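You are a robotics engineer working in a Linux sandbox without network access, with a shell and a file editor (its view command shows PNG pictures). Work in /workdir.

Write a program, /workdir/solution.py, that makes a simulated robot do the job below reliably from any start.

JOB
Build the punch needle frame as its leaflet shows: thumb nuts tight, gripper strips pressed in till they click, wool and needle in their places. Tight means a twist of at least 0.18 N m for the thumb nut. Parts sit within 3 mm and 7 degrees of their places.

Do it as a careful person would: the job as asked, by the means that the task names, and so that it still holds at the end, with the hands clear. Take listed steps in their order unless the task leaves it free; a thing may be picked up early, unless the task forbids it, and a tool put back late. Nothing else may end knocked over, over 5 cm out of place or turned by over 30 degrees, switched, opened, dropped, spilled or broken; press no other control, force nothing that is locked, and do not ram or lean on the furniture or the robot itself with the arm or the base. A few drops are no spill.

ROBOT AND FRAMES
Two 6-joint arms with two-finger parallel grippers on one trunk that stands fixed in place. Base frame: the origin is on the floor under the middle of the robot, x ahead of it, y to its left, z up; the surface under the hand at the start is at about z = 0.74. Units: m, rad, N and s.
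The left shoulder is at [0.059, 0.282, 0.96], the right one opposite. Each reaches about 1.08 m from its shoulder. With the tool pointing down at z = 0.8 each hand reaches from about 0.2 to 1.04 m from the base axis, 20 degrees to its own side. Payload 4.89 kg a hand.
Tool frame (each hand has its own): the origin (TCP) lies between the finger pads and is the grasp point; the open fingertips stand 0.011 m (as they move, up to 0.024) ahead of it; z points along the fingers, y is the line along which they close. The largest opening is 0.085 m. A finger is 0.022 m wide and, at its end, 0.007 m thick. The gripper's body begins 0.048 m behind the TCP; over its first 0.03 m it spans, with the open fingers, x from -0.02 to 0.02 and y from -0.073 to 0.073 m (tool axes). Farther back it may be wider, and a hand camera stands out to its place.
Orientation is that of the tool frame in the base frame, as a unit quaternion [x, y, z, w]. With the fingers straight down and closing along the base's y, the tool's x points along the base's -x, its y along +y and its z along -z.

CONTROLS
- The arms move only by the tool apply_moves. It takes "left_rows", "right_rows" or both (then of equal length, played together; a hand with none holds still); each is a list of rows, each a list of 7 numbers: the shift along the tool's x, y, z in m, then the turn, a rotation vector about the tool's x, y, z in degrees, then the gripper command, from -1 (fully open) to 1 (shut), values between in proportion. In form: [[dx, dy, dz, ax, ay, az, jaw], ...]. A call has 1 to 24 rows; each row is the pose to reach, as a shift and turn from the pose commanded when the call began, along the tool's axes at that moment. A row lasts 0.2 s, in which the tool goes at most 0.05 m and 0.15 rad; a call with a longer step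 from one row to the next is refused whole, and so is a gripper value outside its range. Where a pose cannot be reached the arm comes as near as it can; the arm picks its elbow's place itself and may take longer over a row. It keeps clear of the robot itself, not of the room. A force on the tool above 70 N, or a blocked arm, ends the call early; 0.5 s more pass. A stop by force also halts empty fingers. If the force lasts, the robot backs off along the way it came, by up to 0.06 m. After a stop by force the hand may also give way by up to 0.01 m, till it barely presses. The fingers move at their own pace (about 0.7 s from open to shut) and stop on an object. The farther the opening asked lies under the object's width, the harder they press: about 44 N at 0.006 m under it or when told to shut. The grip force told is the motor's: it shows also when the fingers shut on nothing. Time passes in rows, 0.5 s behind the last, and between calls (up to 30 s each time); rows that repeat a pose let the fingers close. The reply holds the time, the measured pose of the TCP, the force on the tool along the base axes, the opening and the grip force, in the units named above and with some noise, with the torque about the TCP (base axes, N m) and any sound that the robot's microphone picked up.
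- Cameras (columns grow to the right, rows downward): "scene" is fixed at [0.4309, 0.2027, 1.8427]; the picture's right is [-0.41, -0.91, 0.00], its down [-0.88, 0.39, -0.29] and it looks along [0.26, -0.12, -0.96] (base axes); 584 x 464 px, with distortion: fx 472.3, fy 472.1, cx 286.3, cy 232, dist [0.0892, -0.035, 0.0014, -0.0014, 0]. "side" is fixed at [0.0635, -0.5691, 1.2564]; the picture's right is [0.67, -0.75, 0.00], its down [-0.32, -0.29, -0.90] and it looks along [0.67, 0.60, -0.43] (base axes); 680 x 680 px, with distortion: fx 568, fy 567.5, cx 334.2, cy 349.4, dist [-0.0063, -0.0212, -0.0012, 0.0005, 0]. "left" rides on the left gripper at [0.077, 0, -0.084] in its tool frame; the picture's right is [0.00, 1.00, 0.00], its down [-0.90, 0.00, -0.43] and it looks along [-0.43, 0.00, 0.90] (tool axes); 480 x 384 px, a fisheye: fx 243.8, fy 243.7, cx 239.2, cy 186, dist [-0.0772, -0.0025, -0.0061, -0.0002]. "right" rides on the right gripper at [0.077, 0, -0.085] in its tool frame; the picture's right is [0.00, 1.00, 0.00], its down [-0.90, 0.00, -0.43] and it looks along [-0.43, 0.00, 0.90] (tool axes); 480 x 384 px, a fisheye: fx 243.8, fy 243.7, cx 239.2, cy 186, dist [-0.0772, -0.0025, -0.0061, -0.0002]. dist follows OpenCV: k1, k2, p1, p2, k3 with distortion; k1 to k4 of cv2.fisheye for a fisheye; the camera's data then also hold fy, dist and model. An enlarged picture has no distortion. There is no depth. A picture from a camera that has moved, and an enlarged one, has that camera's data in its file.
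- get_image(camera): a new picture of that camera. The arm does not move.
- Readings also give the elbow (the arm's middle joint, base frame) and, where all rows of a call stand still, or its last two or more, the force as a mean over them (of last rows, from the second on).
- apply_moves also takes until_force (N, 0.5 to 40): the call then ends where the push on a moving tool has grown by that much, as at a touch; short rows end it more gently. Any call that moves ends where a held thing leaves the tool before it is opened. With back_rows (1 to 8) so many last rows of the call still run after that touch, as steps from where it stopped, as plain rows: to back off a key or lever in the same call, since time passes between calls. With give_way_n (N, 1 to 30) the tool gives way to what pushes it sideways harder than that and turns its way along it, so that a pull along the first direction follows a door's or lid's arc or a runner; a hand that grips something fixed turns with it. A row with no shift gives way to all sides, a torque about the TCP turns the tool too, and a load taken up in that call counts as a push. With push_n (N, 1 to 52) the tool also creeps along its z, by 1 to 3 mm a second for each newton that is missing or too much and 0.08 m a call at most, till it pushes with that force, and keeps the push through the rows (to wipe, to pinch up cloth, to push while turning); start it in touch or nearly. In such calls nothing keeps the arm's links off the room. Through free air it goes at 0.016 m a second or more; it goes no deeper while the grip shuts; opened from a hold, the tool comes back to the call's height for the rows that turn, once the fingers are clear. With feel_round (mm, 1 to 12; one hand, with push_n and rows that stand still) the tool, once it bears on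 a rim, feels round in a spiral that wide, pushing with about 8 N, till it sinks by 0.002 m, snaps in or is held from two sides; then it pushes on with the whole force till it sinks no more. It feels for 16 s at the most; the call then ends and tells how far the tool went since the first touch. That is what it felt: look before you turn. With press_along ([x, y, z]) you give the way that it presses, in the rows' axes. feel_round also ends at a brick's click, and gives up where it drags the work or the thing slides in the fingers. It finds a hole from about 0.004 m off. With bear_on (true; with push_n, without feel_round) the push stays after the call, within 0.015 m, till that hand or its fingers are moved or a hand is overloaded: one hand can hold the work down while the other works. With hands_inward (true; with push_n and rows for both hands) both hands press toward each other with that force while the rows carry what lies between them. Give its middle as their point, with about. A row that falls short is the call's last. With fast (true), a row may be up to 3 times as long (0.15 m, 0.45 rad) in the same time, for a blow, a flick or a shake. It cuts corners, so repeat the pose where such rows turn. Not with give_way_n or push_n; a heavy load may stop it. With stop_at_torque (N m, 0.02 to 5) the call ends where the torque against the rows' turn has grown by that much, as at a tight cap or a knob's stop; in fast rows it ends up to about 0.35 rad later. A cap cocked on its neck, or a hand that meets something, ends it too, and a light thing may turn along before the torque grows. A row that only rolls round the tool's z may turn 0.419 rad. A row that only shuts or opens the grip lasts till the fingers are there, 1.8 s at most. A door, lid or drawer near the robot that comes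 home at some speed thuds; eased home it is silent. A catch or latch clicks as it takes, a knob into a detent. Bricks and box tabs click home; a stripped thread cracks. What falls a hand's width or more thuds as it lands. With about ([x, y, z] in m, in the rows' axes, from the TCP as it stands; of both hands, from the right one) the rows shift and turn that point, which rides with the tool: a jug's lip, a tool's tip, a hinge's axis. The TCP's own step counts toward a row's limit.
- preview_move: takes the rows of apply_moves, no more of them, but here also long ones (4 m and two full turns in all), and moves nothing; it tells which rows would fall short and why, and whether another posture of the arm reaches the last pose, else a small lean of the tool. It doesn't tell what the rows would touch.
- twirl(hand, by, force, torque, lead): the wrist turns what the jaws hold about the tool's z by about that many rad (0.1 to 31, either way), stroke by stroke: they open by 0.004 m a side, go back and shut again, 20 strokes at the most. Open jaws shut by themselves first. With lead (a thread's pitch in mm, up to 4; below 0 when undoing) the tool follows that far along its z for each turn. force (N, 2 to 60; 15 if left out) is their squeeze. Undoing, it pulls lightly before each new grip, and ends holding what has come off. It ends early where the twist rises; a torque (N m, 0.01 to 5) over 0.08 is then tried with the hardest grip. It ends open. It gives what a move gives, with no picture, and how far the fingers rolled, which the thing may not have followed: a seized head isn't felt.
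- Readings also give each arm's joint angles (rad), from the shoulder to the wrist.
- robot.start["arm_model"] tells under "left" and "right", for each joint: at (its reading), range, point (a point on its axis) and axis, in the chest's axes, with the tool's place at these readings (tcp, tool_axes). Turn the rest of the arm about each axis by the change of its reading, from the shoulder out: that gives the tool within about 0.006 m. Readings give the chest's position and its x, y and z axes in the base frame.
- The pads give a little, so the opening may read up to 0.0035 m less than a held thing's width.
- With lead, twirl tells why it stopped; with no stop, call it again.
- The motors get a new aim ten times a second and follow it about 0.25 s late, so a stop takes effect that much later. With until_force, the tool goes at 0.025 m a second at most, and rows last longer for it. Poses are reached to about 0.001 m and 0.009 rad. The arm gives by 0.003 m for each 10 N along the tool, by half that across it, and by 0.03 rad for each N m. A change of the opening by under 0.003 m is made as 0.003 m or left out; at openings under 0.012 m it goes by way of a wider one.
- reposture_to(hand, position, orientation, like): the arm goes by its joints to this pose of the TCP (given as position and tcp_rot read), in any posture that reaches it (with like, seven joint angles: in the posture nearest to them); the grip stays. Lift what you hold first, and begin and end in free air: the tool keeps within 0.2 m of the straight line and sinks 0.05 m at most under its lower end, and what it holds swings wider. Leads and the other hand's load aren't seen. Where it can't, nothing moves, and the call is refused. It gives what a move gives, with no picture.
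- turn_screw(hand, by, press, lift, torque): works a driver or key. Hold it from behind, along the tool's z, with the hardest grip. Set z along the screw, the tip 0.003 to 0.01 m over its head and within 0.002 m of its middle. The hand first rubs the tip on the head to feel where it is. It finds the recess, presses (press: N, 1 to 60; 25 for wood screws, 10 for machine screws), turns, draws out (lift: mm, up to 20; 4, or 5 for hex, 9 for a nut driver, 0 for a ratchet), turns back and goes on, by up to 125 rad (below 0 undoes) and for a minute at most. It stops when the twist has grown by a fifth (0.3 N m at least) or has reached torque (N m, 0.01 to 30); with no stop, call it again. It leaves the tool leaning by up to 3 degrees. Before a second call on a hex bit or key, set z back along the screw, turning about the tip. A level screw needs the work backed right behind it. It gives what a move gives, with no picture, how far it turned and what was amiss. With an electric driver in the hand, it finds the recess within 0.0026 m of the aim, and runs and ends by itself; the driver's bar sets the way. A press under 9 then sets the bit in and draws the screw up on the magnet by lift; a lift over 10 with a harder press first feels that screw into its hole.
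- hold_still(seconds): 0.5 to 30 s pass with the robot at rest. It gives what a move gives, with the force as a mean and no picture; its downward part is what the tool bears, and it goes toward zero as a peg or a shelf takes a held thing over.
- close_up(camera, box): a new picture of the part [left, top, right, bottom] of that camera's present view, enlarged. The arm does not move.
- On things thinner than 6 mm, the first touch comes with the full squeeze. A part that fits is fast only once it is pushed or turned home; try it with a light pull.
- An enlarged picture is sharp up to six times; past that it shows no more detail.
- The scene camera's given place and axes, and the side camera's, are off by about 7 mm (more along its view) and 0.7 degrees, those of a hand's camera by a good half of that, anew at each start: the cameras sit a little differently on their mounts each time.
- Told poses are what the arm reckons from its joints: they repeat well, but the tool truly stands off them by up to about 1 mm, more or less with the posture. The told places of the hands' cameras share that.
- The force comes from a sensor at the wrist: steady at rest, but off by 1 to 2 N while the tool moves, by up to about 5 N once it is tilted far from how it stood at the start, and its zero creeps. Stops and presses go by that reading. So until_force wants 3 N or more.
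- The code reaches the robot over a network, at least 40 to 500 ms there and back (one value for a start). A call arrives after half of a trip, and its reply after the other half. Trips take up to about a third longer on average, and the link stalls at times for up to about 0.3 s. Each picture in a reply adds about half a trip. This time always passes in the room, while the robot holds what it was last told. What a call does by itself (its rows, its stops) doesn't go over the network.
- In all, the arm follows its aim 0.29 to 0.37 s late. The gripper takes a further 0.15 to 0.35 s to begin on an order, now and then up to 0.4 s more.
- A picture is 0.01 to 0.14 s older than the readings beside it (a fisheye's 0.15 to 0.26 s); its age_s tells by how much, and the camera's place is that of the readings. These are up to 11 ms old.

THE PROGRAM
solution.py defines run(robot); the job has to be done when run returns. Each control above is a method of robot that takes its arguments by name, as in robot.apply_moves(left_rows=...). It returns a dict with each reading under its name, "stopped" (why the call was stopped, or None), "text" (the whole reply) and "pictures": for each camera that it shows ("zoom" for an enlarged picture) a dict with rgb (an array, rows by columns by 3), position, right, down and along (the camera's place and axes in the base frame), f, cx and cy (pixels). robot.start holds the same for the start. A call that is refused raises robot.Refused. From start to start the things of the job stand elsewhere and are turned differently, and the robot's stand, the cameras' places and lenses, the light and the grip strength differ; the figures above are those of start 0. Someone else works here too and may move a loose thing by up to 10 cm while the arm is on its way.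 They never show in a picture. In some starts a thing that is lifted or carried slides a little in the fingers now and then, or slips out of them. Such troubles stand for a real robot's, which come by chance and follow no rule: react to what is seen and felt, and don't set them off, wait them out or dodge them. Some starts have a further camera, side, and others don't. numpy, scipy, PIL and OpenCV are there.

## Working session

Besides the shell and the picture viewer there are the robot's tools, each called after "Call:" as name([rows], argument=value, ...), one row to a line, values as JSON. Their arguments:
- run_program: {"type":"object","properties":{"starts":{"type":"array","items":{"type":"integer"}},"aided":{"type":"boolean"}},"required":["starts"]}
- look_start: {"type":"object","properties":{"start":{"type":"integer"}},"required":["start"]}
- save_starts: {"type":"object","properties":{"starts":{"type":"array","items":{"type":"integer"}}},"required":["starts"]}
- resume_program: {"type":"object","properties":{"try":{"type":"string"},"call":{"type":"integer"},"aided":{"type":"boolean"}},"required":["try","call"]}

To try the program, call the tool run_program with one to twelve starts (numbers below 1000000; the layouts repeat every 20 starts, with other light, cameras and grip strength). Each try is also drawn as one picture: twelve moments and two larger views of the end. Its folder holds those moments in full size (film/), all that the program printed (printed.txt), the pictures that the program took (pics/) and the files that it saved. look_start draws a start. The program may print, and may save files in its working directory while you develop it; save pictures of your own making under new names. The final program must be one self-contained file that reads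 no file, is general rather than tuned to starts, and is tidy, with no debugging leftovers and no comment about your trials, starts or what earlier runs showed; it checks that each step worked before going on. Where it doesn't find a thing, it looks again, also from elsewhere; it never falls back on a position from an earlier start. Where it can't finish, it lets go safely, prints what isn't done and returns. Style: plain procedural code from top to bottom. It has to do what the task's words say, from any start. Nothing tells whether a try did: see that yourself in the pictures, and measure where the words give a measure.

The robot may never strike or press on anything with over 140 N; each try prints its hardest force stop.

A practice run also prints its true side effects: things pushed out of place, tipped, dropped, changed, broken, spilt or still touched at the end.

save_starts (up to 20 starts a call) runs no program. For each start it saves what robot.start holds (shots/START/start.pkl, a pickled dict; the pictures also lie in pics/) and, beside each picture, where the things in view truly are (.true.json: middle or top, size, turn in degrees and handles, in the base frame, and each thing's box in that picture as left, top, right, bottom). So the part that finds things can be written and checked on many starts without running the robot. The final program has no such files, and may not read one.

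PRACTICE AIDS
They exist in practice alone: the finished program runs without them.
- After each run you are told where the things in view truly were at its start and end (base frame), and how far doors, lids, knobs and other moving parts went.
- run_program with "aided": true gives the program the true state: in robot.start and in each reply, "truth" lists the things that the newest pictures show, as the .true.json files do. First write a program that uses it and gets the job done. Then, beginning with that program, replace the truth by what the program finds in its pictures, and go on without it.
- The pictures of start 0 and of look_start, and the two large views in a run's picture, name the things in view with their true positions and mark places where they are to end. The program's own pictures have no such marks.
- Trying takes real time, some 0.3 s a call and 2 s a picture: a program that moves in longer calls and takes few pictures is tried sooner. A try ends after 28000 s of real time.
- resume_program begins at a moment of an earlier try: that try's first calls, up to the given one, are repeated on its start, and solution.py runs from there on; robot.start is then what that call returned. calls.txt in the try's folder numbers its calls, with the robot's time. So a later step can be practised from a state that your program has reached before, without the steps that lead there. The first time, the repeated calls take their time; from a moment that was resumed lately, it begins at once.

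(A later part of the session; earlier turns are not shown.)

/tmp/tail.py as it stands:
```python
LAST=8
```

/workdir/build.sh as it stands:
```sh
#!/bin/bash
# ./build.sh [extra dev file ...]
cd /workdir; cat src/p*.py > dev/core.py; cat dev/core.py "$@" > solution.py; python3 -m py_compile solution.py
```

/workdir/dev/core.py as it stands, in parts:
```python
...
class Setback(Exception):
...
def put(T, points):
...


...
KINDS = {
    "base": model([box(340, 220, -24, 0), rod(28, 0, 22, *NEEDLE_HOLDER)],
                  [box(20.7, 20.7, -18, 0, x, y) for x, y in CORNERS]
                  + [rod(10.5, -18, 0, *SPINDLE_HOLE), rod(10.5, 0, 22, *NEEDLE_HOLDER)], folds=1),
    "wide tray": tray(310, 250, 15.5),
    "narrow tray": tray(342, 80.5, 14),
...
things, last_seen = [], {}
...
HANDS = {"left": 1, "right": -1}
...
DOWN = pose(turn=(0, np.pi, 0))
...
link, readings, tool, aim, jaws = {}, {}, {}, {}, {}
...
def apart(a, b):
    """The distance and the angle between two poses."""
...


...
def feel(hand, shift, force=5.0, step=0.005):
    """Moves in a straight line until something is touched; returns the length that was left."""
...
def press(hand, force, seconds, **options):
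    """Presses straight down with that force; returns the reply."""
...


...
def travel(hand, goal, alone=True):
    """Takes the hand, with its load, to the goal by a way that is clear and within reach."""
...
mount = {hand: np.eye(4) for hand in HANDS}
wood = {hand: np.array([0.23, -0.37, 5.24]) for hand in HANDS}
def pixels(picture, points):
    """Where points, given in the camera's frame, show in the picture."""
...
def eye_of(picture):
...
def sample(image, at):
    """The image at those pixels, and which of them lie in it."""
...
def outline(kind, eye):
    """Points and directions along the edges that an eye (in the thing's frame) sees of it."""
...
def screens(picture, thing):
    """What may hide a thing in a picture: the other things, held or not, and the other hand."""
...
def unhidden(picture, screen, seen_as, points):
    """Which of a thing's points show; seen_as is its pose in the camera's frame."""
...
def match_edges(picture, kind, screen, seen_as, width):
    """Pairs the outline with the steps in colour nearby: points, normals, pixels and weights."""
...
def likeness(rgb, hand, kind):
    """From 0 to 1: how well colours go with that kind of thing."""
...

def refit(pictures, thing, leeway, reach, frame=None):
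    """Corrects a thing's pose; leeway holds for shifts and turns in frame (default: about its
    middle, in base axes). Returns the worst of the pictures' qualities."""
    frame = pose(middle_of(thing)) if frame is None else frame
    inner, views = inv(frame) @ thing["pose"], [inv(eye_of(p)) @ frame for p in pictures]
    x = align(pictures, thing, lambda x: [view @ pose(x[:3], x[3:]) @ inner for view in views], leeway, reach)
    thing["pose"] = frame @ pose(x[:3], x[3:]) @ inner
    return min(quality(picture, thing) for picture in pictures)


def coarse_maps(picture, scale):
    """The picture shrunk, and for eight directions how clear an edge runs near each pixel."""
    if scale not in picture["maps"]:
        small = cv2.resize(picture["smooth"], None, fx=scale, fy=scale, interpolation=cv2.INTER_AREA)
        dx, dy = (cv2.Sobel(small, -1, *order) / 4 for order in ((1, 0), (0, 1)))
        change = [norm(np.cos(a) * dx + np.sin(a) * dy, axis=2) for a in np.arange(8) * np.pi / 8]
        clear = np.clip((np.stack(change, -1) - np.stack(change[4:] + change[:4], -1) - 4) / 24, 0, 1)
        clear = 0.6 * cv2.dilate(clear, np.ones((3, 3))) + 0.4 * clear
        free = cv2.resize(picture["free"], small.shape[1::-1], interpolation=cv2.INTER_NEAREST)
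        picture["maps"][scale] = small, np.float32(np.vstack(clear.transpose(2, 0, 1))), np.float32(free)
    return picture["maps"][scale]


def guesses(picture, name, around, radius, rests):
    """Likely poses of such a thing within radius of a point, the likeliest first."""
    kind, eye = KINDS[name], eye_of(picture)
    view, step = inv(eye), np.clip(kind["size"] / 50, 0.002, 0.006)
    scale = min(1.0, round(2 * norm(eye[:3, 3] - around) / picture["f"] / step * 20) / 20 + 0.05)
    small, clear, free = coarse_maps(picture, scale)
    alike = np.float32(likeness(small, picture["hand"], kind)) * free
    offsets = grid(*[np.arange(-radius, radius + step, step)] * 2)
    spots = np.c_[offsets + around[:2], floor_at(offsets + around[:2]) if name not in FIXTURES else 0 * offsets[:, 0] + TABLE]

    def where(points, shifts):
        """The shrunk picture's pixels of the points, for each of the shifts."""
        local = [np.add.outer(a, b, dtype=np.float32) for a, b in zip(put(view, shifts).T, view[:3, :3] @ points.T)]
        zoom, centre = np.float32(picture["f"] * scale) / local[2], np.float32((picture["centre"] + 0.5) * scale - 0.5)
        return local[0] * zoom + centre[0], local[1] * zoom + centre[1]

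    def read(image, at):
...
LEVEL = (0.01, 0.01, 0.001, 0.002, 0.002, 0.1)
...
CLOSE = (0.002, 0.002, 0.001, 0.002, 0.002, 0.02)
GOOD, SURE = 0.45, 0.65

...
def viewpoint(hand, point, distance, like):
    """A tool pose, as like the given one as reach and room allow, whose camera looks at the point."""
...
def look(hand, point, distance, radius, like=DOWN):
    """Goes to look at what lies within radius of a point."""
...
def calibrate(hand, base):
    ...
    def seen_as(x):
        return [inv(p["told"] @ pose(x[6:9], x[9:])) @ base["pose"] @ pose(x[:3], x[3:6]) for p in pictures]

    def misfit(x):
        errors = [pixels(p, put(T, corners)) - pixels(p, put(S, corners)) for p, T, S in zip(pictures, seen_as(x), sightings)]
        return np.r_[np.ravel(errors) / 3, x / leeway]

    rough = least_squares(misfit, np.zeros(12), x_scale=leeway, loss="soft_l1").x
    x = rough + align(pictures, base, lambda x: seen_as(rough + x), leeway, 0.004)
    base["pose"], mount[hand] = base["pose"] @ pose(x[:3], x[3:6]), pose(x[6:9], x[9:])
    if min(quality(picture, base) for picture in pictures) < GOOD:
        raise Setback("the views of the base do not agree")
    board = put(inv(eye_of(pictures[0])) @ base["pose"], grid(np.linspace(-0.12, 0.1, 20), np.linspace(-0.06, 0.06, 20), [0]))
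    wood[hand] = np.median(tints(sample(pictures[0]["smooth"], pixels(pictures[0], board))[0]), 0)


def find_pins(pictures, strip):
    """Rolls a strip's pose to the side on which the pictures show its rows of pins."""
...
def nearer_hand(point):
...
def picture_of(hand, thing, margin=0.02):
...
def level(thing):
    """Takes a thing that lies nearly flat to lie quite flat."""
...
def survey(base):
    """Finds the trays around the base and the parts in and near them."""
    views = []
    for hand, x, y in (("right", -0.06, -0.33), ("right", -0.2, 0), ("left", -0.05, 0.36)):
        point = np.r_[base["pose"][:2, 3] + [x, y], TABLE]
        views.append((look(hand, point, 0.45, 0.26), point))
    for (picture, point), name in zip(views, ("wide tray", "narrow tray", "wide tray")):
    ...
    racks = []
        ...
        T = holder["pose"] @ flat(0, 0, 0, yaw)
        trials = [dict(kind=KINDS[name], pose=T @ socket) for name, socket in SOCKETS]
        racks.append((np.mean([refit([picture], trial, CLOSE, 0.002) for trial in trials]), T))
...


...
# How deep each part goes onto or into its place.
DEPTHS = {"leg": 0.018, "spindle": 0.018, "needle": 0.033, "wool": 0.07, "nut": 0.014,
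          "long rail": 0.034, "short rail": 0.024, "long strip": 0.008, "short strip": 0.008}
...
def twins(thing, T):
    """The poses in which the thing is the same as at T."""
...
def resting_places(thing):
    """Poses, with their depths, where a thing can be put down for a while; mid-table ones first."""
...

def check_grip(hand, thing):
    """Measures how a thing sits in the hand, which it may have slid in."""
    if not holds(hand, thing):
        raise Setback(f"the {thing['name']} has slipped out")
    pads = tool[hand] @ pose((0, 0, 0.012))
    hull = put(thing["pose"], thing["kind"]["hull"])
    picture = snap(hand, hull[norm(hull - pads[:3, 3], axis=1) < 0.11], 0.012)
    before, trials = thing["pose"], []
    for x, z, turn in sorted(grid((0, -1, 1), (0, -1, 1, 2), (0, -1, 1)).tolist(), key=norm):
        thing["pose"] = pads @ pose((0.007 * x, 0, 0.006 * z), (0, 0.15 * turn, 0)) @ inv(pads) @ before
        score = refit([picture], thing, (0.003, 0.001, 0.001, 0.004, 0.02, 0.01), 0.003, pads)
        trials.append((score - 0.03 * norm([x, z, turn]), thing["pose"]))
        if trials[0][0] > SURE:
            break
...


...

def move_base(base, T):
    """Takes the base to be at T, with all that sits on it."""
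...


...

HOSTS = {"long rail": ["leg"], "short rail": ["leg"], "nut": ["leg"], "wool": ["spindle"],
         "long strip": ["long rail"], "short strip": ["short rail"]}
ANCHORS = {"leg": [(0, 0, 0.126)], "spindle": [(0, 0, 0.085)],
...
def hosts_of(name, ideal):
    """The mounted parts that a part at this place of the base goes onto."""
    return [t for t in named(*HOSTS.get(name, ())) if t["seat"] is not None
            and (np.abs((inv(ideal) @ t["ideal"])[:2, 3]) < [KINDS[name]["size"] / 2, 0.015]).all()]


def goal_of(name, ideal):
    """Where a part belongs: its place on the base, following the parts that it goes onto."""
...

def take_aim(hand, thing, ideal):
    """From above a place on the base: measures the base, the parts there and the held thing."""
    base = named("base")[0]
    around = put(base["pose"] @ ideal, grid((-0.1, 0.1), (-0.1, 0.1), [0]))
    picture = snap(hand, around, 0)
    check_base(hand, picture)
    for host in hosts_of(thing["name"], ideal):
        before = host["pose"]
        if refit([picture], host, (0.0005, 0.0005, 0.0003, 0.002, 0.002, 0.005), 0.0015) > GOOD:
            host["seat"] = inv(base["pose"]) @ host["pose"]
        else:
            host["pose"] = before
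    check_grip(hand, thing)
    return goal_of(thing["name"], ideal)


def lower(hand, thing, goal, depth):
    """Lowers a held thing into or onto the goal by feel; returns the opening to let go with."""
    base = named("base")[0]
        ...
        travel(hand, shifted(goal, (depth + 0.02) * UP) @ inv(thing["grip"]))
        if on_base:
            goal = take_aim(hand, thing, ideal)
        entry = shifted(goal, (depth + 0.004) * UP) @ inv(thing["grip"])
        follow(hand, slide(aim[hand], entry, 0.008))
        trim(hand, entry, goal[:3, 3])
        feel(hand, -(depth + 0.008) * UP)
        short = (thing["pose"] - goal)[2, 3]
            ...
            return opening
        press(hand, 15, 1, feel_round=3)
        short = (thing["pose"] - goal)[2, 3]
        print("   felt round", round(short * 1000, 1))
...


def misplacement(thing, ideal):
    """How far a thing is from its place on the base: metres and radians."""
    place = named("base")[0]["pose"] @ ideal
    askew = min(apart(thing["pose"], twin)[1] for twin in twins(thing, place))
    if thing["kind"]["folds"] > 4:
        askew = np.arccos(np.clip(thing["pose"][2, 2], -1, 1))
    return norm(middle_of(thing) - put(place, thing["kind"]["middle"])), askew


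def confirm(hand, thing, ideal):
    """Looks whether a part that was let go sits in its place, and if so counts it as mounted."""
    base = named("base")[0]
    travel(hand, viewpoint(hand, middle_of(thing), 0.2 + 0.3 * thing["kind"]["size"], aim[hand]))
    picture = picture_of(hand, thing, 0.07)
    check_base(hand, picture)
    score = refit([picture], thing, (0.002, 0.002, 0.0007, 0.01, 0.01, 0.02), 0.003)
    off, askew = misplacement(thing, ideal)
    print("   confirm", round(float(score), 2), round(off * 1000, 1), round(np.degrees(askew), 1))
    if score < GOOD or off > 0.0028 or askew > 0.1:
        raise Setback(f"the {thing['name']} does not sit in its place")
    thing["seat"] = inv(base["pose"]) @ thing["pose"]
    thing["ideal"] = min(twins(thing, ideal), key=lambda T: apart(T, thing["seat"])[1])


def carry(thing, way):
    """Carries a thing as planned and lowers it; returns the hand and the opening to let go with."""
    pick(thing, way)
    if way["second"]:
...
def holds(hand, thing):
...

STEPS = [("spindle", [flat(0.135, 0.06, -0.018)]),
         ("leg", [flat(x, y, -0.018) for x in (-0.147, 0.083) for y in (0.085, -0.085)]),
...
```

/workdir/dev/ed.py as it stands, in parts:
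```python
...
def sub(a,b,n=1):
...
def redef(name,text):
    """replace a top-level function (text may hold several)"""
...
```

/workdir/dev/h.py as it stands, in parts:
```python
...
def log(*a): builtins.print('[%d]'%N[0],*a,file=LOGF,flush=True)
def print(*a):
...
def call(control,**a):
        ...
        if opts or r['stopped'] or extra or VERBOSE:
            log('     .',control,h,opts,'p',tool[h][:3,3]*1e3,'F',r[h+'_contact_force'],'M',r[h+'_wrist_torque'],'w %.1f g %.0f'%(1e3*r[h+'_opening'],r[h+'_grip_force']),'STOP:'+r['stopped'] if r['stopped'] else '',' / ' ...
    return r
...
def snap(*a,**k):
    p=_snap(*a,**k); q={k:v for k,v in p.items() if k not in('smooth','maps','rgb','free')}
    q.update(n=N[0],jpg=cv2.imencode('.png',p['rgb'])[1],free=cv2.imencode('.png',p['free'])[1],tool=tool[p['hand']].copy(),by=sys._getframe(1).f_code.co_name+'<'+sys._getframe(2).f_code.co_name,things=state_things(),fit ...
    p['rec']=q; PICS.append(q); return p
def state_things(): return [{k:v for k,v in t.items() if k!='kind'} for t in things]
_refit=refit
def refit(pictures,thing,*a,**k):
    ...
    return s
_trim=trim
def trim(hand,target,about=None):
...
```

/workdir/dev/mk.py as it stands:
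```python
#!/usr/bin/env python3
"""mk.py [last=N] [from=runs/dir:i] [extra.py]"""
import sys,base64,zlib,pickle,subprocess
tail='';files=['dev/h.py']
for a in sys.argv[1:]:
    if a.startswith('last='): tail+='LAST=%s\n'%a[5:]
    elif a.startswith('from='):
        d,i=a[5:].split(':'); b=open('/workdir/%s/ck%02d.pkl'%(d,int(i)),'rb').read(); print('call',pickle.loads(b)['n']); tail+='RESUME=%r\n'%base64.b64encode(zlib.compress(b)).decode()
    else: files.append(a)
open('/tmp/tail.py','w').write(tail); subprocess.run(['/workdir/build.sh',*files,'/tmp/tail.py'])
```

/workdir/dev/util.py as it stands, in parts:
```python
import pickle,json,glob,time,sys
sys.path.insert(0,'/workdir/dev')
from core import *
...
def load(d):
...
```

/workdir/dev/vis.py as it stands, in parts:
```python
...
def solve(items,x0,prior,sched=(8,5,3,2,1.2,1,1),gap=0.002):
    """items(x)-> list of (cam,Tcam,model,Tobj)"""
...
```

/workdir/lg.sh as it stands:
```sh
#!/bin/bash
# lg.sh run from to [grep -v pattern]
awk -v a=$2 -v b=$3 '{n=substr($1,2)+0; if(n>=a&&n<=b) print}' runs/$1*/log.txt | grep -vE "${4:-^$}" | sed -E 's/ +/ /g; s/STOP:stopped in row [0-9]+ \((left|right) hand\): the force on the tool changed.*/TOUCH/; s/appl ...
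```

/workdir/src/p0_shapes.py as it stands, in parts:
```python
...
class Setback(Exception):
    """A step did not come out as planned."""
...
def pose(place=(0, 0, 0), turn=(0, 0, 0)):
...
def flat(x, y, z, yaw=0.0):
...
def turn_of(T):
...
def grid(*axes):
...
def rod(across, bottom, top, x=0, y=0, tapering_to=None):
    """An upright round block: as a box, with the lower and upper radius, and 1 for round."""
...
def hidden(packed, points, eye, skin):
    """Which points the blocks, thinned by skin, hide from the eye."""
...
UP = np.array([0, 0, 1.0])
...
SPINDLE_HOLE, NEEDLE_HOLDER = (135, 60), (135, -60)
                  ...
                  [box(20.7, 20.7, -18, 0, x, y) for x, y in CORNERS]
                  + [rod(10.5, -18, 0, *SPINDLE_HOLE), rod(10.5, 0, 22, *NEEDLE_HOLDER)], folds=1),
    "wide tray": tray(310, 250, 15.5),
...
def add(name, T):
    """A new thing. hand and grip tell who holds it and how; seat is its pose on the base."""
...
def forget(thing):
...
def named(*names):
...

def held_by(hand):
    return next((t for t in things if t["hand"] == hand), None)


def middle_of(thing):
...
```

View /workdir/runs/011_start27/film.png

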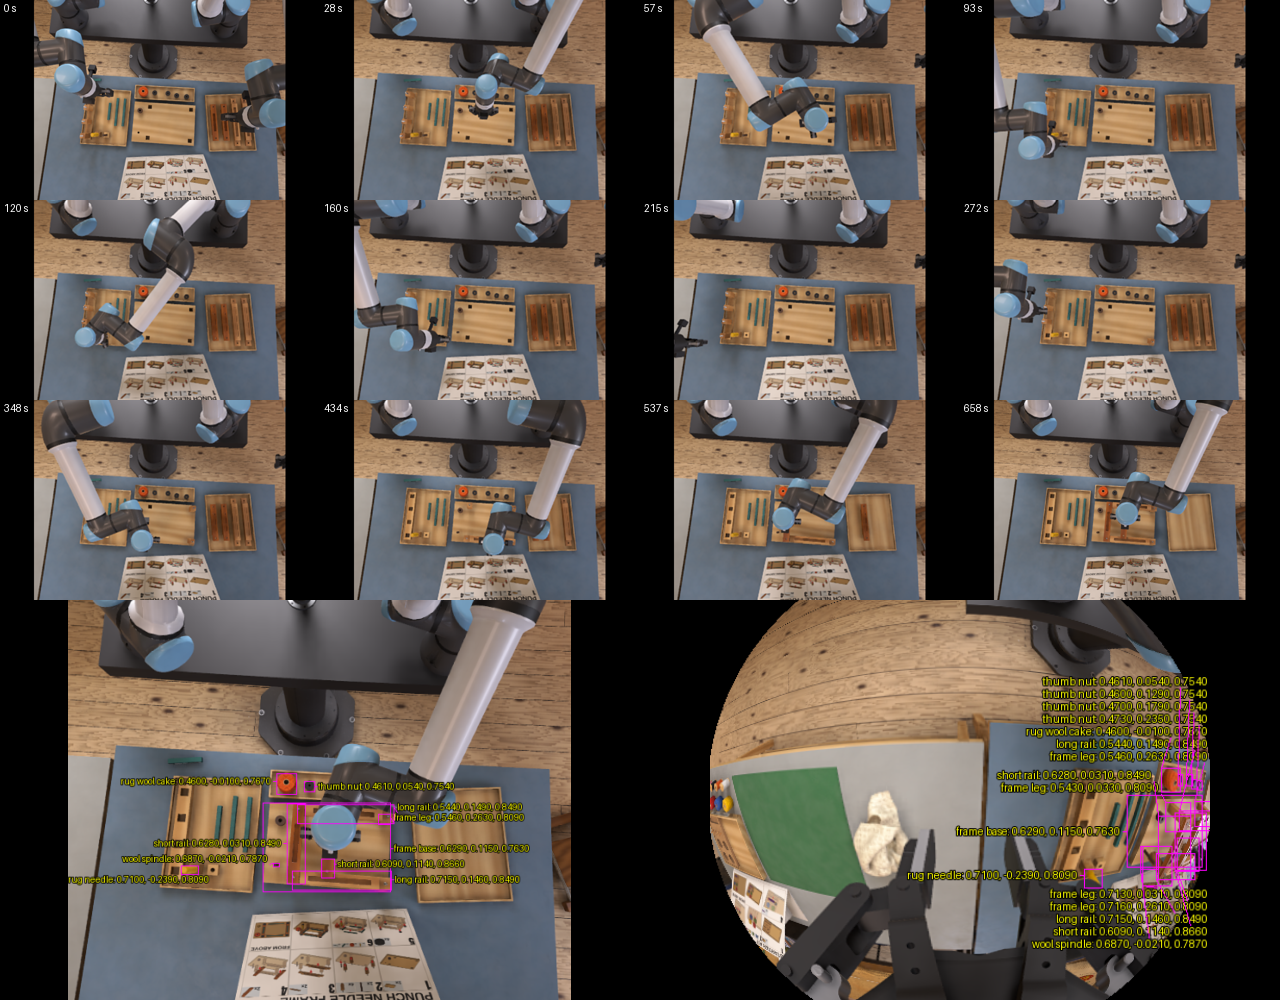

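```bash
cd /workdir && cat dev/util.py; cat > dev/show.py <<'EOF'
#!/usr/bin/env python3
"""show.py run n1 n2 ... : pictures of these calls with the best (green) and first (magenta) fits; -r raw; -a all things"""
import sys,glob,pickle; sys.path.insert(0,'/workdir/dev')
from core import *
import core
def pics(run): return pickle.load(open(glob.glob('/workdir/runs/%s*/pics.pkl'%run)[0],'rb'))
def revive(q):
    p=dict(q); p['rgb']=cv2.imdecode(q['jpg'],1); p['free']=cv2.imdecode(q['free'],0); p['maps']={}; p['smooth']=cv2.GaussianBlur(p['rgb'].astype(np.float32),(0,0),0.7)
    mount[p['hand']]=q['mount']; things[:]=[dict(t,kind=KINDS[t['name']]) for t in q['things']]; tool[p['hand']]=q['tool']
    if 'wood' in q: wood.update(q['wood'])
    return p
def over(im,p,name,T,col,s):
    S=inv(eye_of(p))@T; e=outline(KINDS[name],inv(S)[:3,3]); at=pixels(p,put(S,e[:,:3]))
    for x,y in at:
        if abs(x)<2000 and abs(y)<2000: cv2.circle(im,(int((x+.5)*s),int((y+.5)*s)),1,col,-1)
def sheet(ims,cols,f='/tmp/s.png'):
    h=max(i.shape[0] for i in ims); w=max(i.shape[1] for i in ims); ims=[cv2.copyMakeBorder(i,0,h-i.shape[0],0,w-i.shape[1],0) for i in ims]
    while len(ims)%cols: ims.append(0*ims[0])
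    cv2.imwrite(f,np.vstack([np.hstack(ims[i:i+cols]) for i in range(0,len(ims),cols)])[:,:,::-1])
if __name__=='__main__':
    P=pics(sys.argv[1]); ims=[]; ns=[int(a) for a in sys.argv[2:] if a.isdigit()]; s=1 if len(ns)>2 else 1.4
    for n in ns:
        q=min(P,key=lambda q:abs(q['n']-n)); p=revive(q); im=cv2.resize(p['rgb'],None,fx=s,fy=s)
        if '-a' in sys.argv:
            for t in things: over(im,p,t['name'],t['pose'],(0,255,255),s)
        if '-r' not in sys.argv:
            for name in {f[0] for f in q['fits']}-({'base'} if '-b' not in sys.argv else set()):
                F=[f for f in q['fits'] if f[0]==name]; over(im,p,name,max(F,key=lambda f:f[2])[1],(0,255,0),s)
        cv2.putText(im,'%d %s %s'%(q['n'],q['by'],' '.join('%.2f'%f[2] for f in q['fits'][:3])),(4,16),0,0.5,(255,255,0),1); ims.append(im)
    sheet(ims,min(3,len(ims)) if len(ims)!=4 else 2)
EOF
./lg.sh 011 112 117 | grep exam; python3 dev/show.py 011 114 116 119 126 264 314
```

```text
import pickle,json,glob,time,sys
sys.path.insert(0,'/workdir/dev')
from core import *
import core
np.set_printoptions(precision=3,suppress=True,linewidth=190)
def load(d):
    D=pickle.load(open(d+'/geo.pkl','rb')); mount.update(D['mount']); wood.update(D['wood']); things.clear()
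    for p in D['LOG']: p.update(maps={},smooth=cv2.GaussianBlur(p['rgb'].astype(np.float32),(0,0),.7))
    return D
def truth(k):
    out={}
    for f in glob.glob(f'/workdir/shots/{k%20}/pics/*.true.json'):
        d=json.load(open(f))
        for t in (d if isinstance(d,list) else d['things']): out[(t['name'],tuple(t['centre']))]=t
    N={'frame base':'base','frame leg':'leg','wool spindle':'spindle','rug wool cake':'wool','rug needle':'needle','thumb nut':'nut'}
    R=[]
    for t in out.values():
        n=N.get(t['name'],t['name']); R.append((n,flat(*t['centre'][:2],0.764 if n=='base' else t['foot_top_z'][0],np.radians(t['yaw']))))
    return R
def draw(p,ts,sc=1):
    im=cv2.resize(p['rgb'],None,fx=sc,fy=sc,interpolation=cv2.INTER_CUBIC).copy(); im[cv2.resize(p['free'],None,fx=sc,fy=sc,interpolation=0)==0]//=2
    for t in ts:
        S=inv(eye_of(p))@t['pose']; e=outline(t['kind'],inv(S)[:3,3])[:,:3]
        if things: e=e[unhidden(p,screens(p,t),S,e)]
        for u,v in (pixels(p,put(S,e))+.5)*sc-.5:
            if abs(u)+abs(v)<1e4: cv2.circle(im,(int(u*16),int(v*16)),7,(0,255,0),-1,cv2.LINE_AA,4)
    return im
def sheet(ims,cols,name='/workdir/pics/a.png'):
    ims=list(ims)
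    while len(ims)%cols: ims.append(ims[0]*0)
    cv2.imwrite(name,np.vstack([np.hstack(ims[i:i+cols]) for i in range(0,len(ims),cols)])[:,:,::-1])
[116] refit examine leg 0.54 d [-0.4 -2.8 2.1] [-43.1 14.2 -1. ] at [ 572.4 -297.9 752.3] []
[116] refit examine leg 0.49 d [0. 0. 0.8] [-2.1 2.1 -0.7] at [ 572.2 -298. 753.1] []
[116] refit examine leg 0.54 d [-0.4 -2.8 2.1] [-43.2 14.1 -1. ] at [ 572.4 -297.9 752.3] []
[116] refit examine leg 0.49 d [0. 0. 0.8] [-2. 2.1 -0.7] at [ 572.2 -298. 753.1] []
```

View /tmp/s.png

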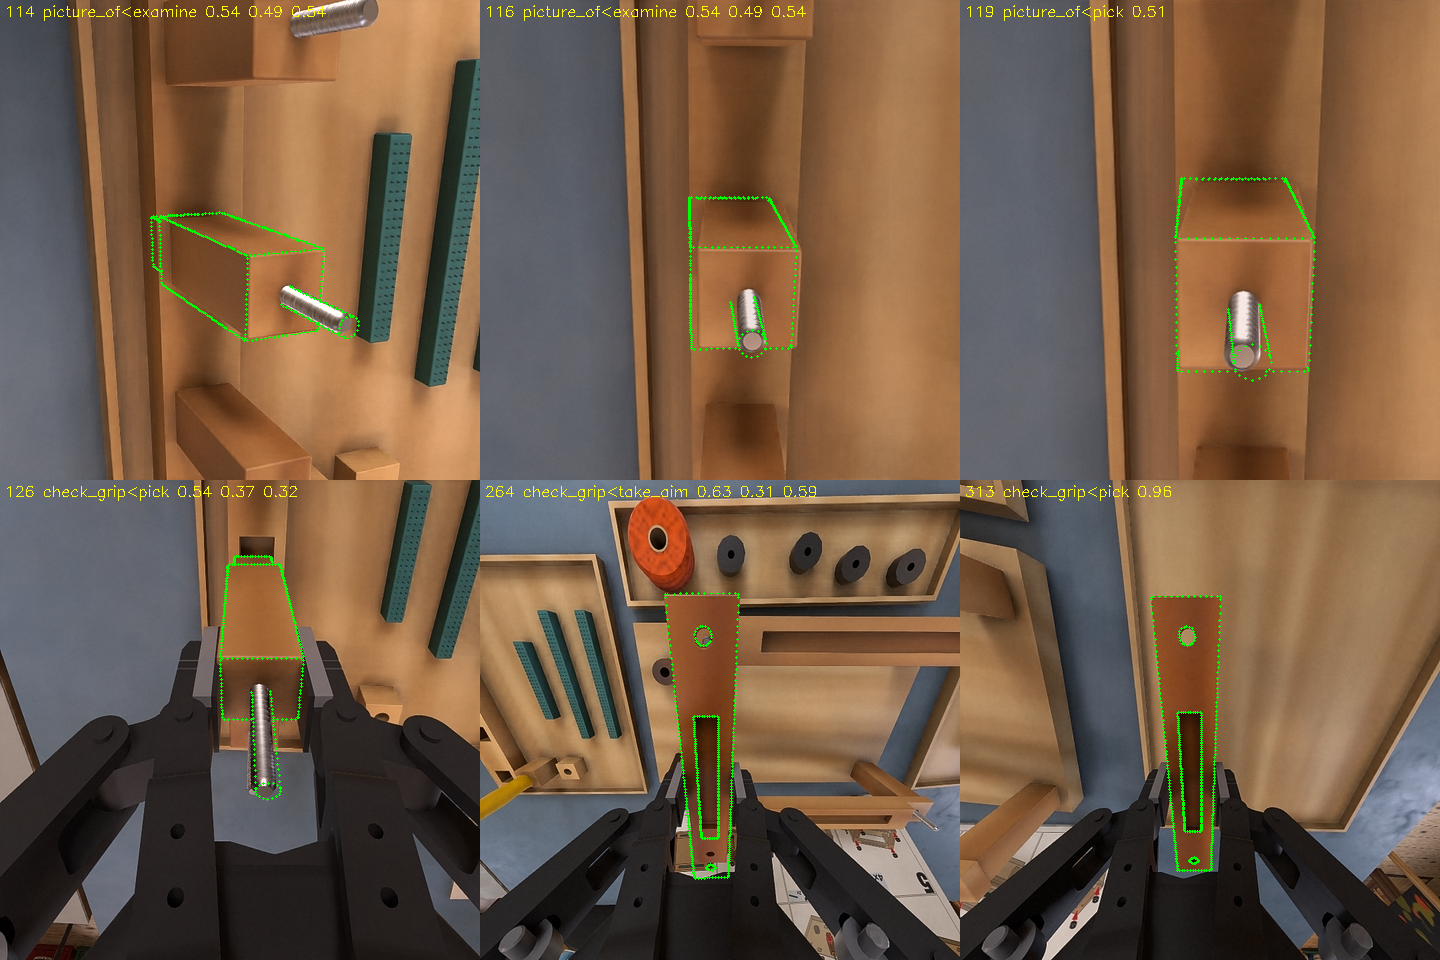

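```bash
cd /workdir && ./lg.sh 011 313 317 | cut -c1-150; ./lg.sh 011 0 321 | grep check_base | awk '{printf "%s%s ", $1,$5}'; python3 dev/show.py 011 315 317 -b
```

```text
[313] refit check_grip short rail 0.96 d [0.2 0.2 0.1] [ 0. -5.9 -2.5] at [640.7 407.5 795.4] 
[315] refit check_base base 0.00 d [-0. 0. -0.] [-0. 0. 0.1] at [629.5 114.2 764.4] 
[317] Setback: the base has moved.
[49]1.00 [59]0.99 [78]0.99 [85]0.99 [103]0.98 [112]1.00 [128]0.98 [137]1.00 [153]0.97 [162]1.00 [178]0.97 [187]0.96 [204]0.99 [212]0.95 [228]0.98 [238]0.88 [254]0.96 [263]0.91 [272]0.97 [280]0.98 [315]0.00 
```

View /tmp/s.png

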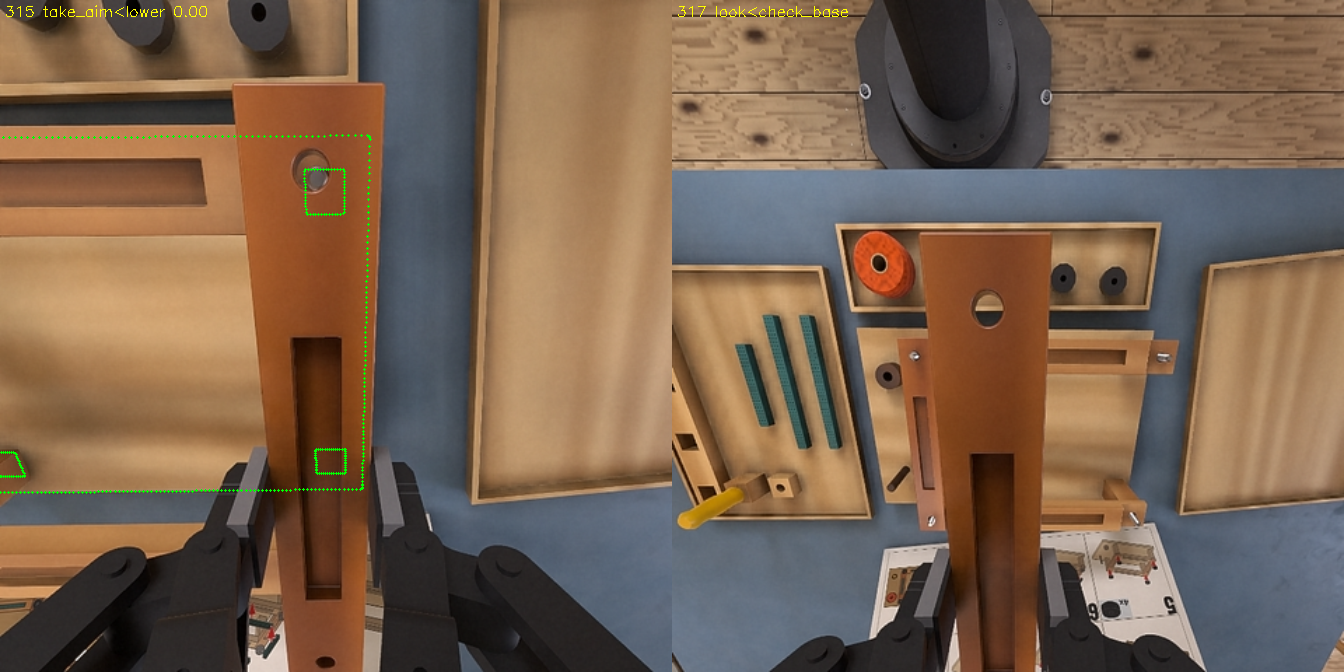

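```bash
cd /workdir && cat > /tmp/t.py <<'EOF'
import sys; sys.path.insert(0,'/workdir/dev')
from show import *
P=pics('011'); q=[q for q in P if q['n']==317][0]; p=revive(q)
h='left'; tool['right']=aim['right']=flat(0.38,-.56,1.1)@DOWN; aim[h]=tool[h]; readings.update(left_opening=.03,right_opening=.038); jaws.update(left=.023,right=.038)
t=held_by(h); print(t['origin'][:3,3], tool[h][:3,3])
core.follow=lambda *a: print('follow')
class R: pass
for place,depth in itertools.islice(itertools.chain([(t["origin"], 0.025)], resting_places(t)), 3):
    try: lower(h,t,place,depth)
    except Exception as e: print(repr(e), place[:3,3])
EOF
python3 /tmp/t.py
```

```text
[0.64072089 0.40680279 0.74547882] [0.6102 0.1134 1.1182]
follow
follow
follow
follow
KeyError('robot') [0.64072089 0.40680279 0.74547882]
Setback('the short rail cannot be put there as it is held') [0.62879068 0.06563688 0.7643607 ]
Setback('the short rail cannot be put there as it is held') [0.59813161 0.11469766 0.76435353]
```

```bash
cd /workdir && cat > /tmp/e.py <<'EOF'
import sys; sys.path.insert(0,'/workdir/dev')
from ed import *
redef('align','''
def align(views, seen_as, leeway, reach):
    """Fits x so that for each of the views (picture, thing) the thing, at its pose seen_as(x) in the camera's
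    frame, meets the edges. leeway is how far each x is likely from 0; reach is how far off the edges may be, in m."""
    x, leeway = np.zeros(len(leeway)), np.array(leeway)
    screen = [screens(picture, thing) for picture, thing in views]
    widest = max(reach * p["f"] / norm(put(T, t["kind"]["middle"])) for (p, t), T in zip(views, seen_as(x)))
    for width in np.r_[np.geomspace(max(widest, 1.5), 1, 6), 1]:
        pairs = [match_edges(p, t["kind"], s, T, width) for (p, t), s, T in zip(views, screen, seen_as(x))]

        def misfit(x):
            return np.concatenate([((pixels(p, put(T, points)) - at) * normal).sum(1)
                                   for (p, _), T, (points, normal, at, _) in zip(views, seen_as(x), pairs)])

        errors, strength, step = misfit(x), np.concatenate([pair[3] for pair in pairs]), 0 * x
        slopes = np.stack([(misfit(x + 1e-5 * axis) - errors) / 1e-5 for axis in np.eye(len(x))], 1)
        for _ in range(6):
            weights = 0.1 * strength / (1 + ((errors + slopes @ step) / width) ** 2) ** 2 / width
            normal_matrix = slopes.T @ (slopes * weights[:, None]) + np.diag(leeway ** -2.0)
            step = -np.linalg.solve(normal_matrix, slopes.T @ (weights * errors) + x / leeway ** 2)
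        x = x + step
    return x
''')
redef('quality','''
def quality(picture, parts):
    """From 0 to 1: how well the picture's edges and colours bear out the parts at their poses."""
    found = []
    for part in parts:
        kind, seen_as, screen = part["kind"], inv(eye_of(picture)) @ part["pose"], screens(picture, part)
        slack = max(1.2, 0.0007 * picture["f"] / norm(put(seen_as, kind["middle"])))
        points, normal, at, strength = match_edges(picture, kind, screen, seen_as, slack / 1.2)
        met = (norm(pixels(picture, put(seen_as, points)) - at, axis=1) < slack) * np.minimum(2 * strength, 1)
        skin = kind["skin"][~hidden(kind["own"], kind["skin"], inv(seen_as)[:3, 3], 0.0003)]
        skin = skin[unhidden(picture, screen, seen_as, skin)]
        colours = sample(picture["smooth"], pixels(picture, put(seen_as, skin)))[0]
        found.append((met, normal, likeness(colours, picture["hand"], kind)))
    met, normal, alike = (np.concatenate(column) for column in zip(*found))
    if len(met) < 20 or len(alike) < 3:
        return 0.0
    weakest = np.linalg.eigvals(inv(normal.T @ normal + np.eye(2)) @ ((normal.T * met) @ normal + 0.5 * np.eye(2))).real.min()
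    return met.mean() ** 0.65 * weakest ** 0.35 * min(1, alike.mean() / 0.6)
''')
redef('refit','''
def refit(pictures, thing, leeway, reach, frame=None):
    """Corrects a thing's pose (the base's with the legs and rails on it); leeway holds for shifts and turns
    in frame (default: about its middle, in base axes). Returns the worst of the pictures' qualities."""
    frame = pose(middle_of(thing)) if frame is None else frame
    move(thing, thing["pose"])
    parts = [thing] + [t for t in riders(thing) if t["name"] in ("leg", "long rail", "short rail")]
    views = list(itertools.product(pictures, parts))
    chains = [(inv(eye_of(p)) @ frame, inv(frame) @ t["pose"]) for p, t in views]

    def seen_as(x):
        change = pose(x[:3], x[3:])
        return [outer @ change @ inner for outer, inner in chains]

    x = align(views, seen_as, leeway, reach)
    move(thing, frame @ pose(x[:3], x[3:]) @ chains[0][1])
    return min(quality(picture, parts) for picture in pictures)


def settle(pictures, thing, leeway, scatter, tries, frame=None):
    """Refits a thing, and until the fit is clear does so again from poses scattered around; keeps the best."""
    frame = pose(middle_of(thing)) if frame is None else frame
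    start, chance = thing["pose"], np.random.default_rng(0)
    best = (-1, 0.0, start)
    for k in range(tries):
        size = 0 if k < 2 else 0.3 + 0.7 * k / tries
        x = size * chance.normal(size=6) * scatter
        around = best[2] if k % 2 else start
        thing["pose"] = frame @ pose(x[:3], x[3:]) @ inv(frame) @ around
        score = refit(pictures, thing, leeway, 0.003, frame)
        change = inv(frame) @ thing["pose"] @ inv(start) @ frame
        far = norm(np.r_[change[:3, 3], turn_of(change)] / np.add(scatter, leeway))
        best = max(best, (score - 0.04 * far, score, thing["pose"]), key=lambda trial: trial[0])
        if best[1] > CLEAR:
            break
    move(thing, best[2])
    return best[1]
''')
sub('GOOD, SURE = 0.45, 0.65','GOOD, SURE, CLEAR = 0.45, 0.62, 0.76')
sub('x = rough + align(pictures, base, lambda','x = rough + align([(picture, base) for picture in pictures], lambda')
sub('quality(picture, base) for','quality(picture, [base]) for')
sub('''def held_by(hand):''','''def riders(thing):
    """What is mounted on a thing."""
    return [t for t in things if t["seat"] is not None] if thing["name"] == "base" else []


def move(thing, T):
    thing["pose"] = T
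    for rider in riders(thing):
        rider["pose"] = T @ rider["seat"]


def held_by(hand):''')
sub('trials = [dict(kind=KINDS[name], pose','trials = [dict(name=name, kind=KINDS[name], pose')
redef('move_base','')
EOF
python3 /tmp/e.py && ./build.sh && cat > /tmp/t.py <<'EOF'
import sys,time; sys.path.insert(0,'/workdir/dev')
from show import *
np.set_printoptions(precision=1,suppress=True,linewidth=200)
P=pics('011')
for q in P:
    if not q['by'].startswith('check_grip'): continue
    p=revive(q); h=p['hand']; t=held_by(h); b=t['pose']; pads=tool[h]@pose((0,0,.012)); out=[]
    for lee,clear in (((0.003, 0.001, 0.001, 0.004, 0.02, 0.01),.76),((0.003, 0.001, 0.003, 0.004, 0.04, 0.01),.76),((0.003, 0.001, 0.003, 0.004, 0.04, 0.01),1)):
        core.CLEAR=clear; t['pose']=b; t0=time.time(); s=settle([p],t,lee,np.array((0.006,0,0.006,0,0.12,0)),30,pads); c=inv(pads)@t['pose']@inv(b)@pads
        out.append('%.2f %s %4.0f %.1fs'%(s,c[[0,2],3]*1e3,turn_of(c)[1]*1e3,time.time()-t0))
    print(q['n'],t['name'][:7].ljust(7),' | '.join(o.ljust(30) for o in out))
q=[q for q in P if q['n']==315][0]; p=revive(q); b=named('base')[0]; t0=time.time(); print(refit([p],b,(0.002, 0.002, 0.001, 0.001, 0.001, 0.01), 0.003),b['pose'][:3,3]*1e3,time.time()-t0)
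EOF
python3 /tmp/t.py
```

```text
47 spindle 0.68 [ 0.6 -1.8]  -25 0.7s     | 0.68 [ 0.5 -1.8]  -25 0.6s     | 0.68 [ 0.5 -1.8]  -25 0.4s    
50 spindle 0.71 [ 0.2 -0.1]  -11 0.7s     | 0.71 [0. 0.]  -12 0.5s         | 0.71 [0. 0.]  -12 0.5s        
76 spindle 0.96 [-1.4  0.1]  -15 0.0s     | 0.97 [-1.1 -0.3]  -19 0.0s     | 0.97 [-1.  -0.4]  -21 0.6s    
79 spindle 0.98 [ 0.5 -0. ]   -1 0.0s     | 0.98 [ 0.6 -0.1]   -1 0.0s     | 0.99 [0.4 0.1]   -1 0.6s      
100 leg     0.49 [-2.   1.5]   12 0.7s     | 0.54 [-2.7  2.4]   15 0.9s     | 0.54 [-2.7  2.4]   15 0.7s    
104 leg     0.43 [-0.1  0.5]    1 0.9s     | 0.46 [-1.2  1.7]   13 0.7s     | 0.46 [-1.2  1.7]   13 1.1s    
126 leg     0.56 [-2.8  5.5]    6 0.9s     | 0.70 [-2.1  4.3]   -1 0.9s     | 0.70 [-2.1  4.3]   -1 0.8s    
129 leg     0.10 [-1.2  0. ]  124 0.9s     | 0.11 [6.1 5.4]   65 0.7s       | 0.11 [6.1 5.4]   65 0.9s      
151 leg     0.63 [-1.5 -0.2]    9 0.7s     | 0.63 [-1.4 -0.4]    9 0.9s     | 0.63 [-1.4 -0.4]    9 0.8s    
154 leg     0.44 [ 0.7 -0. ]   -0 0.9s     | 0.43 [0.4 0.2]    3 0.8s       | 0.43 [0.4 0.2]    3 0.9s      
176 leg     0.75 [-1.2 -0.4]   13 0.8s     | 0.75 [-0.8 -0.8]   12 0.8s     | 0.75 [-0.8 -0.8]   12 0.8s    
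179 leg     0.71 [-0.2  1. ]   -9 0.8s     | 0.72 [-2.   2.2]   11 0.8s     | 0.72 [-2.   2.2]   11 0.7s    
202 long ra 0.83 [0.3 0.5]   -3 0.1s       | 0.82 [0.3 0.6]   -3 0.1s       | 0.84 [0.2 0.4]   -2 1.2s      
205 long ra 0.91 [0.8 0.2]    1 0.0s       | 0.91 [0.8 0.2]    2 0.0s       | 0.91 [0.8 0.2]    2 1.1s      
226 long ra 0.82 [-0.1  0.6]   -0 0.0s     | 0.85 [-0.1  0.9]    0 0.0s     | 0.89 [-0.5  0.7]    6 1.1s    
229 long ra 0.88 [1.  0.4]   -1 0.0s       | 0.89 [1.  0.6]   -1 0.0s       | 0.89 [0.9 0.6]    1 1.0s      
252 short r 0.87 [-0.1  0.5]   -4 0.0s     | 0.95 [0.1 0.8]   -9 0.0s       | 0.96 [0.2 0.9]  -11 1.0s      
255 short r 0.95 [0.4 0.1]   -4 0.0s       | 0.95 [0.4 0.1]   -5 0.0s       | 0.95 [0.4 0.1]   -5 1.0s      
264 short r 0.83 [-0.5 -0.6]   85 0.3s     | 0.92 [-0.2 -0.3]   76 0.2s     | 0.95 [-0.6  0.8]   65 0.9s    
273 short r 0.78 [0.1 2.9]   13 0.2s       | 0.94 [0.1 3.8]   -4 0.0s       | 0.94 [0.1 3.8]   -4 0.8s      
313 short r 0.96 [0.2 0.1]   -6 0.0s       | 0.96 [0.3 0.2]   -7 0.0s       | 0.97 [0.4 0.3]   -9 0.9s      
0.7466596415448875 [629.2 114.5 764.4] 0.20289301872253418
```

```bash
cd /workdir && cat > /tmp/e.py <<'EOF'
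import sys; sys.path.insert(0,'/workdir/dev')
from ed import *
sub('"spindle": 0.018','"spindle": 0.019'); sub('rod(10.5, -18, 0, *SPINDLE_HOLE)','rod(10.5, -19, 0, *SPINDLE_HOLE)'); sub('flat(0.135, 0.06, -0.018)','flat(0.135, 0.06, -0.019)')
redef('examine','''
def two_views(hand, thing, margin):
    """Pictures of a thing from aslant and from above."""
    length = thing["pose"][:3, 2 if thing["kind"]["folds"] > 2 else 0]
    yaw = np.arctan(length[1] / (length[0] + 1e-9)) if abs(length[2]) < 0.7 else 0
    pictures = []
    for lean in ((0.4 * HANDS[hand], 0, 0), (0, 0, 0)):
        like = flat(0, 0, 0, yaw) @ DOWN @ pose(turn=lean)
        travel(hand, viewpoint(hand, middle_of(thing), 0.19 + 0.35 * thing["kind"]["size"], like))
        pictures.append(picture_of(hand, thing, margin))
    return pictures


def measure(pictures, thing):
    """Fits a thing to pictures from two sides, first as lying flat, then as lying anyhow; returns the quality."""
    start = thing["pose"]
    score = settle(pictures, thing, (0.004, 0.004, 0.001, 0.002, 0.002, 0.04), (0.004, 0.004, 0.001, 0, 0, 0.04), 6)
    if score < CLEAR:
        lying_flat, thing["pose"] = thing["pose"], thing["pose"] if score > GOOD else start
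        anyhow = settle(pictures, thing, (0.005, 0.005, 0.005, 0.04, 0.04, 0.05), (0.005, 0.005, 0.005, 0.06, 0.06, 0.06), 16)
        if anyhow < score + 0.06:
            thing["pose"] = lying_flat
        score = max(score, anyhow)
    return score


def examine(thing):
    """Measures a loose thing from two sides; forgets it if the pictures do not bear it out."""
    pictures = two_views(nearer_hand(middle_of(thing)), thing, 0.03)
    score = measure(pictures, thing)
    if "strip" in thing["name"]:
        find_pins(pictures, thing)
        score = measure(pictures, thing)
    if score < GOOD:
        forget(thing)
        raise Setback(f"the {thing['name']} is not where it was seen")
    level(thing)
''')
redef('check_grip','''
def check_grip(hand, thing):
    """Measures how a thing sits in the hand, which it may have slid or swung in."""
    if not holds(hand, thing):
        raise Setback(f"the {thing['name']} has slipped out")
    pads = tool[hand] @ pose((0, 0, 0.012))
    before, hull = thing["pose"], put(thing["pose"], thing["kind"]["hull"])
    picture = snap(hand, hull[norm(hull - pads[:3, 3], axis=1) < 0.11], 0.012)
    if settle([picture], thing, (0.003, 0.001, 0.002, 0.004, 0.03, 0.01), (0.007, 0, 0.007, 0, 0.15, 0), 40, pads) < 0.35:
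        thing["pose"] = before
        raise Setback(f"the {thing['name']} does not show in the hand")
    thing["grip"] = inv(tool[hand]) @ thing["pose"]
''')
redef('check_base','''
def check_base(hand, pictures):
    """Measures the base anew; if it is not where it was, looks for it from farther off."""
    base = named("base")[0]
    before = base["pose"]
    if settle(pictures, base, (0.002, 0.002, 0.0007, 0.001, 0.001, 0.01), (0.004, 0.004, 0, 0, 0, 0.02), 2) > GOOD:
        return True
    move(base, before)
    picture = look(hand, before[:3, 3], 0.45, 0.28)
    trials = []
    for T in [before] + guesses(picture, "base", before[:3, 3], 0.13, base["kind"]["rests"]):
        move(base, min((T, T @ flat(0, 0, 0, np.pi)), key=lambda T: apart(T, before)[1]))
        trials.append((refit([picture], base, LEVEL, 0.005), base["pose"]))
    score, T = max(trials, key=lambda pair: pair[0])
    move(base, T if score > GOOD else before)
    return False
''')
sub('''        if on_base:
            goal = take_aim(hand, thing, ideal)
''','''        if on_base:
            found = take_aim(hand, thing, ideal)
            goal = goal_of(thing["name"], ideal)
            if not found:
                continue
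''')
redef('take_aim','''
def take_aim(hand, thing, ideal):
    """From above a place on the base: measures the held thing, the base and the parts there.
    False if the hand had to go away to find the base."""
    base = named("base")[0]
    check_grip(hand, thing)
    picture = snap(hand, put(base["pose"] @ ideal, grid((-0.14, 0.14), (-0.14, 0.14), [0])), 0)
    if not check_base(hand, [picture]):
        return False
    for host in hosts_of(thing["name"], ideal):
        before = host["pose"]
        picture = picture_of(hand, host)
        if refit([picture], host, (0.0005, 0.0005, 0.0002, 0.003, 0.003, 0.005), 0.0015) > GOOD:
            host["seat"] = inv(base["pose"]) @ host["pose"]
        else:
            host["pose"] = before
    return True
''')
sub('''HOSTS = {"long rail": ["leg"], "short rail": ["leg"], "nut": ["leg"], "wool": ["spindle"],
         "long strip": ["long rail"], "short strip": ["short rail"]}''','''HOSTS = {"nut": "leg", "wool": "spindle", "long strip": "long rail", "short strip": "short rail"}''')
sub('named(*HOSTS.get(name, ()))','named(HOSTS.get(name))')
sub('''        press(hand, 15, 1, feel_round=3)
        short''','''        press(hand, 10, 1, feel_round=3)
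        feel(hand, -max((thing["pose"] - goal)[2, 3] + 0.003, 0.001) * UP)
        short''')
redef('misplacement','''
def misplacement(thing, ideal):
    """How far a thing is from its place on the base: at its middle, in height at its ends, and in angle."""
    place, kind = named("base")[0]["pose"] @ ideal, thing["kind"]
    place = min(twins(thing, place), key=lambda T: apart(thing["pose"], T)[1])
    askew = apart(thing["pose"], place)[1] if kind["folds"] < 5 else np.arccos(np.clip(thing["pose"][2, 2], -1, 1))
    height = np.abs(put(thing["pose"], kind["hull"]) - put(place, kind["hull"]))[:, 2].max()
    return norm((middle_of(thing) - put(place, kind["middle"]))[:2]), height, askew
''')
redef('confirm','''
def confirm(hand, thing, ideal):
    """Looks whether a part that was let go sits in its place, and if so counts it as mounted."""
    base = named("base")[0]
    pictures = two_views(hand, thing, 0.07)
    if not check_base(hand, pictures):
        raise Setback("the base did not show where it was")
    ideal = min(twins(thing, ideal), key=lambda T: apart(base["pose"] @ T, thing["pose"])[1])
    thing["pose"] = goal_of(thing["name"], ideal)
    score = measure(pictures, thing)
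    off, high, askew = misplacement(thing, ideal)
    print("   confirm", round(float(score), 2), round(off * 1000, 1), round(high * 1000, 1), round(np.degrees(askew), 1))
    if score < GOOD or off > 0.0026 or high > 0.0026 or askew > 0.1:
        raise Setback(f"the {thing['name']} does not sit in its place")
    seat = inv(base["pose"]) @ thing["pose"]
    thing.update(ideal=ideal, seat=flat(*seat[:2, 3], ideal[2, 3], turn_of(seat)[2]) if "rail" in thing["name"] else ideal)
    move(base, base["pose"])
''')
s=open('/workdir/dev/h.py').read()
s=s.replace("mount=mount[p['hand']].copy())","mount=mount[p['hand']].copy(),wood=dict(wood))")
a=s.index('_refit=refit'); b=s.index('_trim=trim')
s=s[:a]+'''def logged(f):
    def g(pictures,thing,*a,**k):
        b=thing['pose']; fr=sys._getframe(1); who=fr.f_code.co_name; s=f(pictures,thing,*a,**k)
        if who=='measure': who=fr.f_back.f_code.co_name
        if who not in('spot','survey','settle'):
            fr=tool[thing['hand']] if thing.get('hand') else np.eye(4); m=thing['kind']['middle']
            log('    fit',who,thing['name'],'%.2f'%s,'d',fr[:3,:3].T@(put(thing['pose'],m)-put(b,m))*1e3,np.round(fr[:3,:3].T@turn_of(thing['pose']@inv(b))*1e3).astype(int),'at',thing['pose'][:3,3]*1e3,np.round(thing.get('ripples',[]),1) if who=='examine' and 'ripples' in thing else '')
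            for p in pictures:
                if 'rec' in p: p['rec']['fits'].append((thing['name'],thing['pose'].copy(),float(s)))
        return s
    return g
refit=logged(refit); settle=logged(settle)
def _init(self,m): Exception.__init__(self,m); log('    !',m)
Setback.__init__=_init
'''+s[b:]
s=s.replace("'STOP:'+r['stopped'] if","'STOP:'+r['stopped'][:150] if")
open('/workdir/dev/h.py','w').write(s)
EOF
python3 /tmp/e.py && python3 dev/mk.py last=9 from=runs/011_start27:8; sed -n '280,281p' runs/011_start27/calls.txt
```

```text
call 280
280 581.7 s close_up
281 585.9 s apply_moves
```

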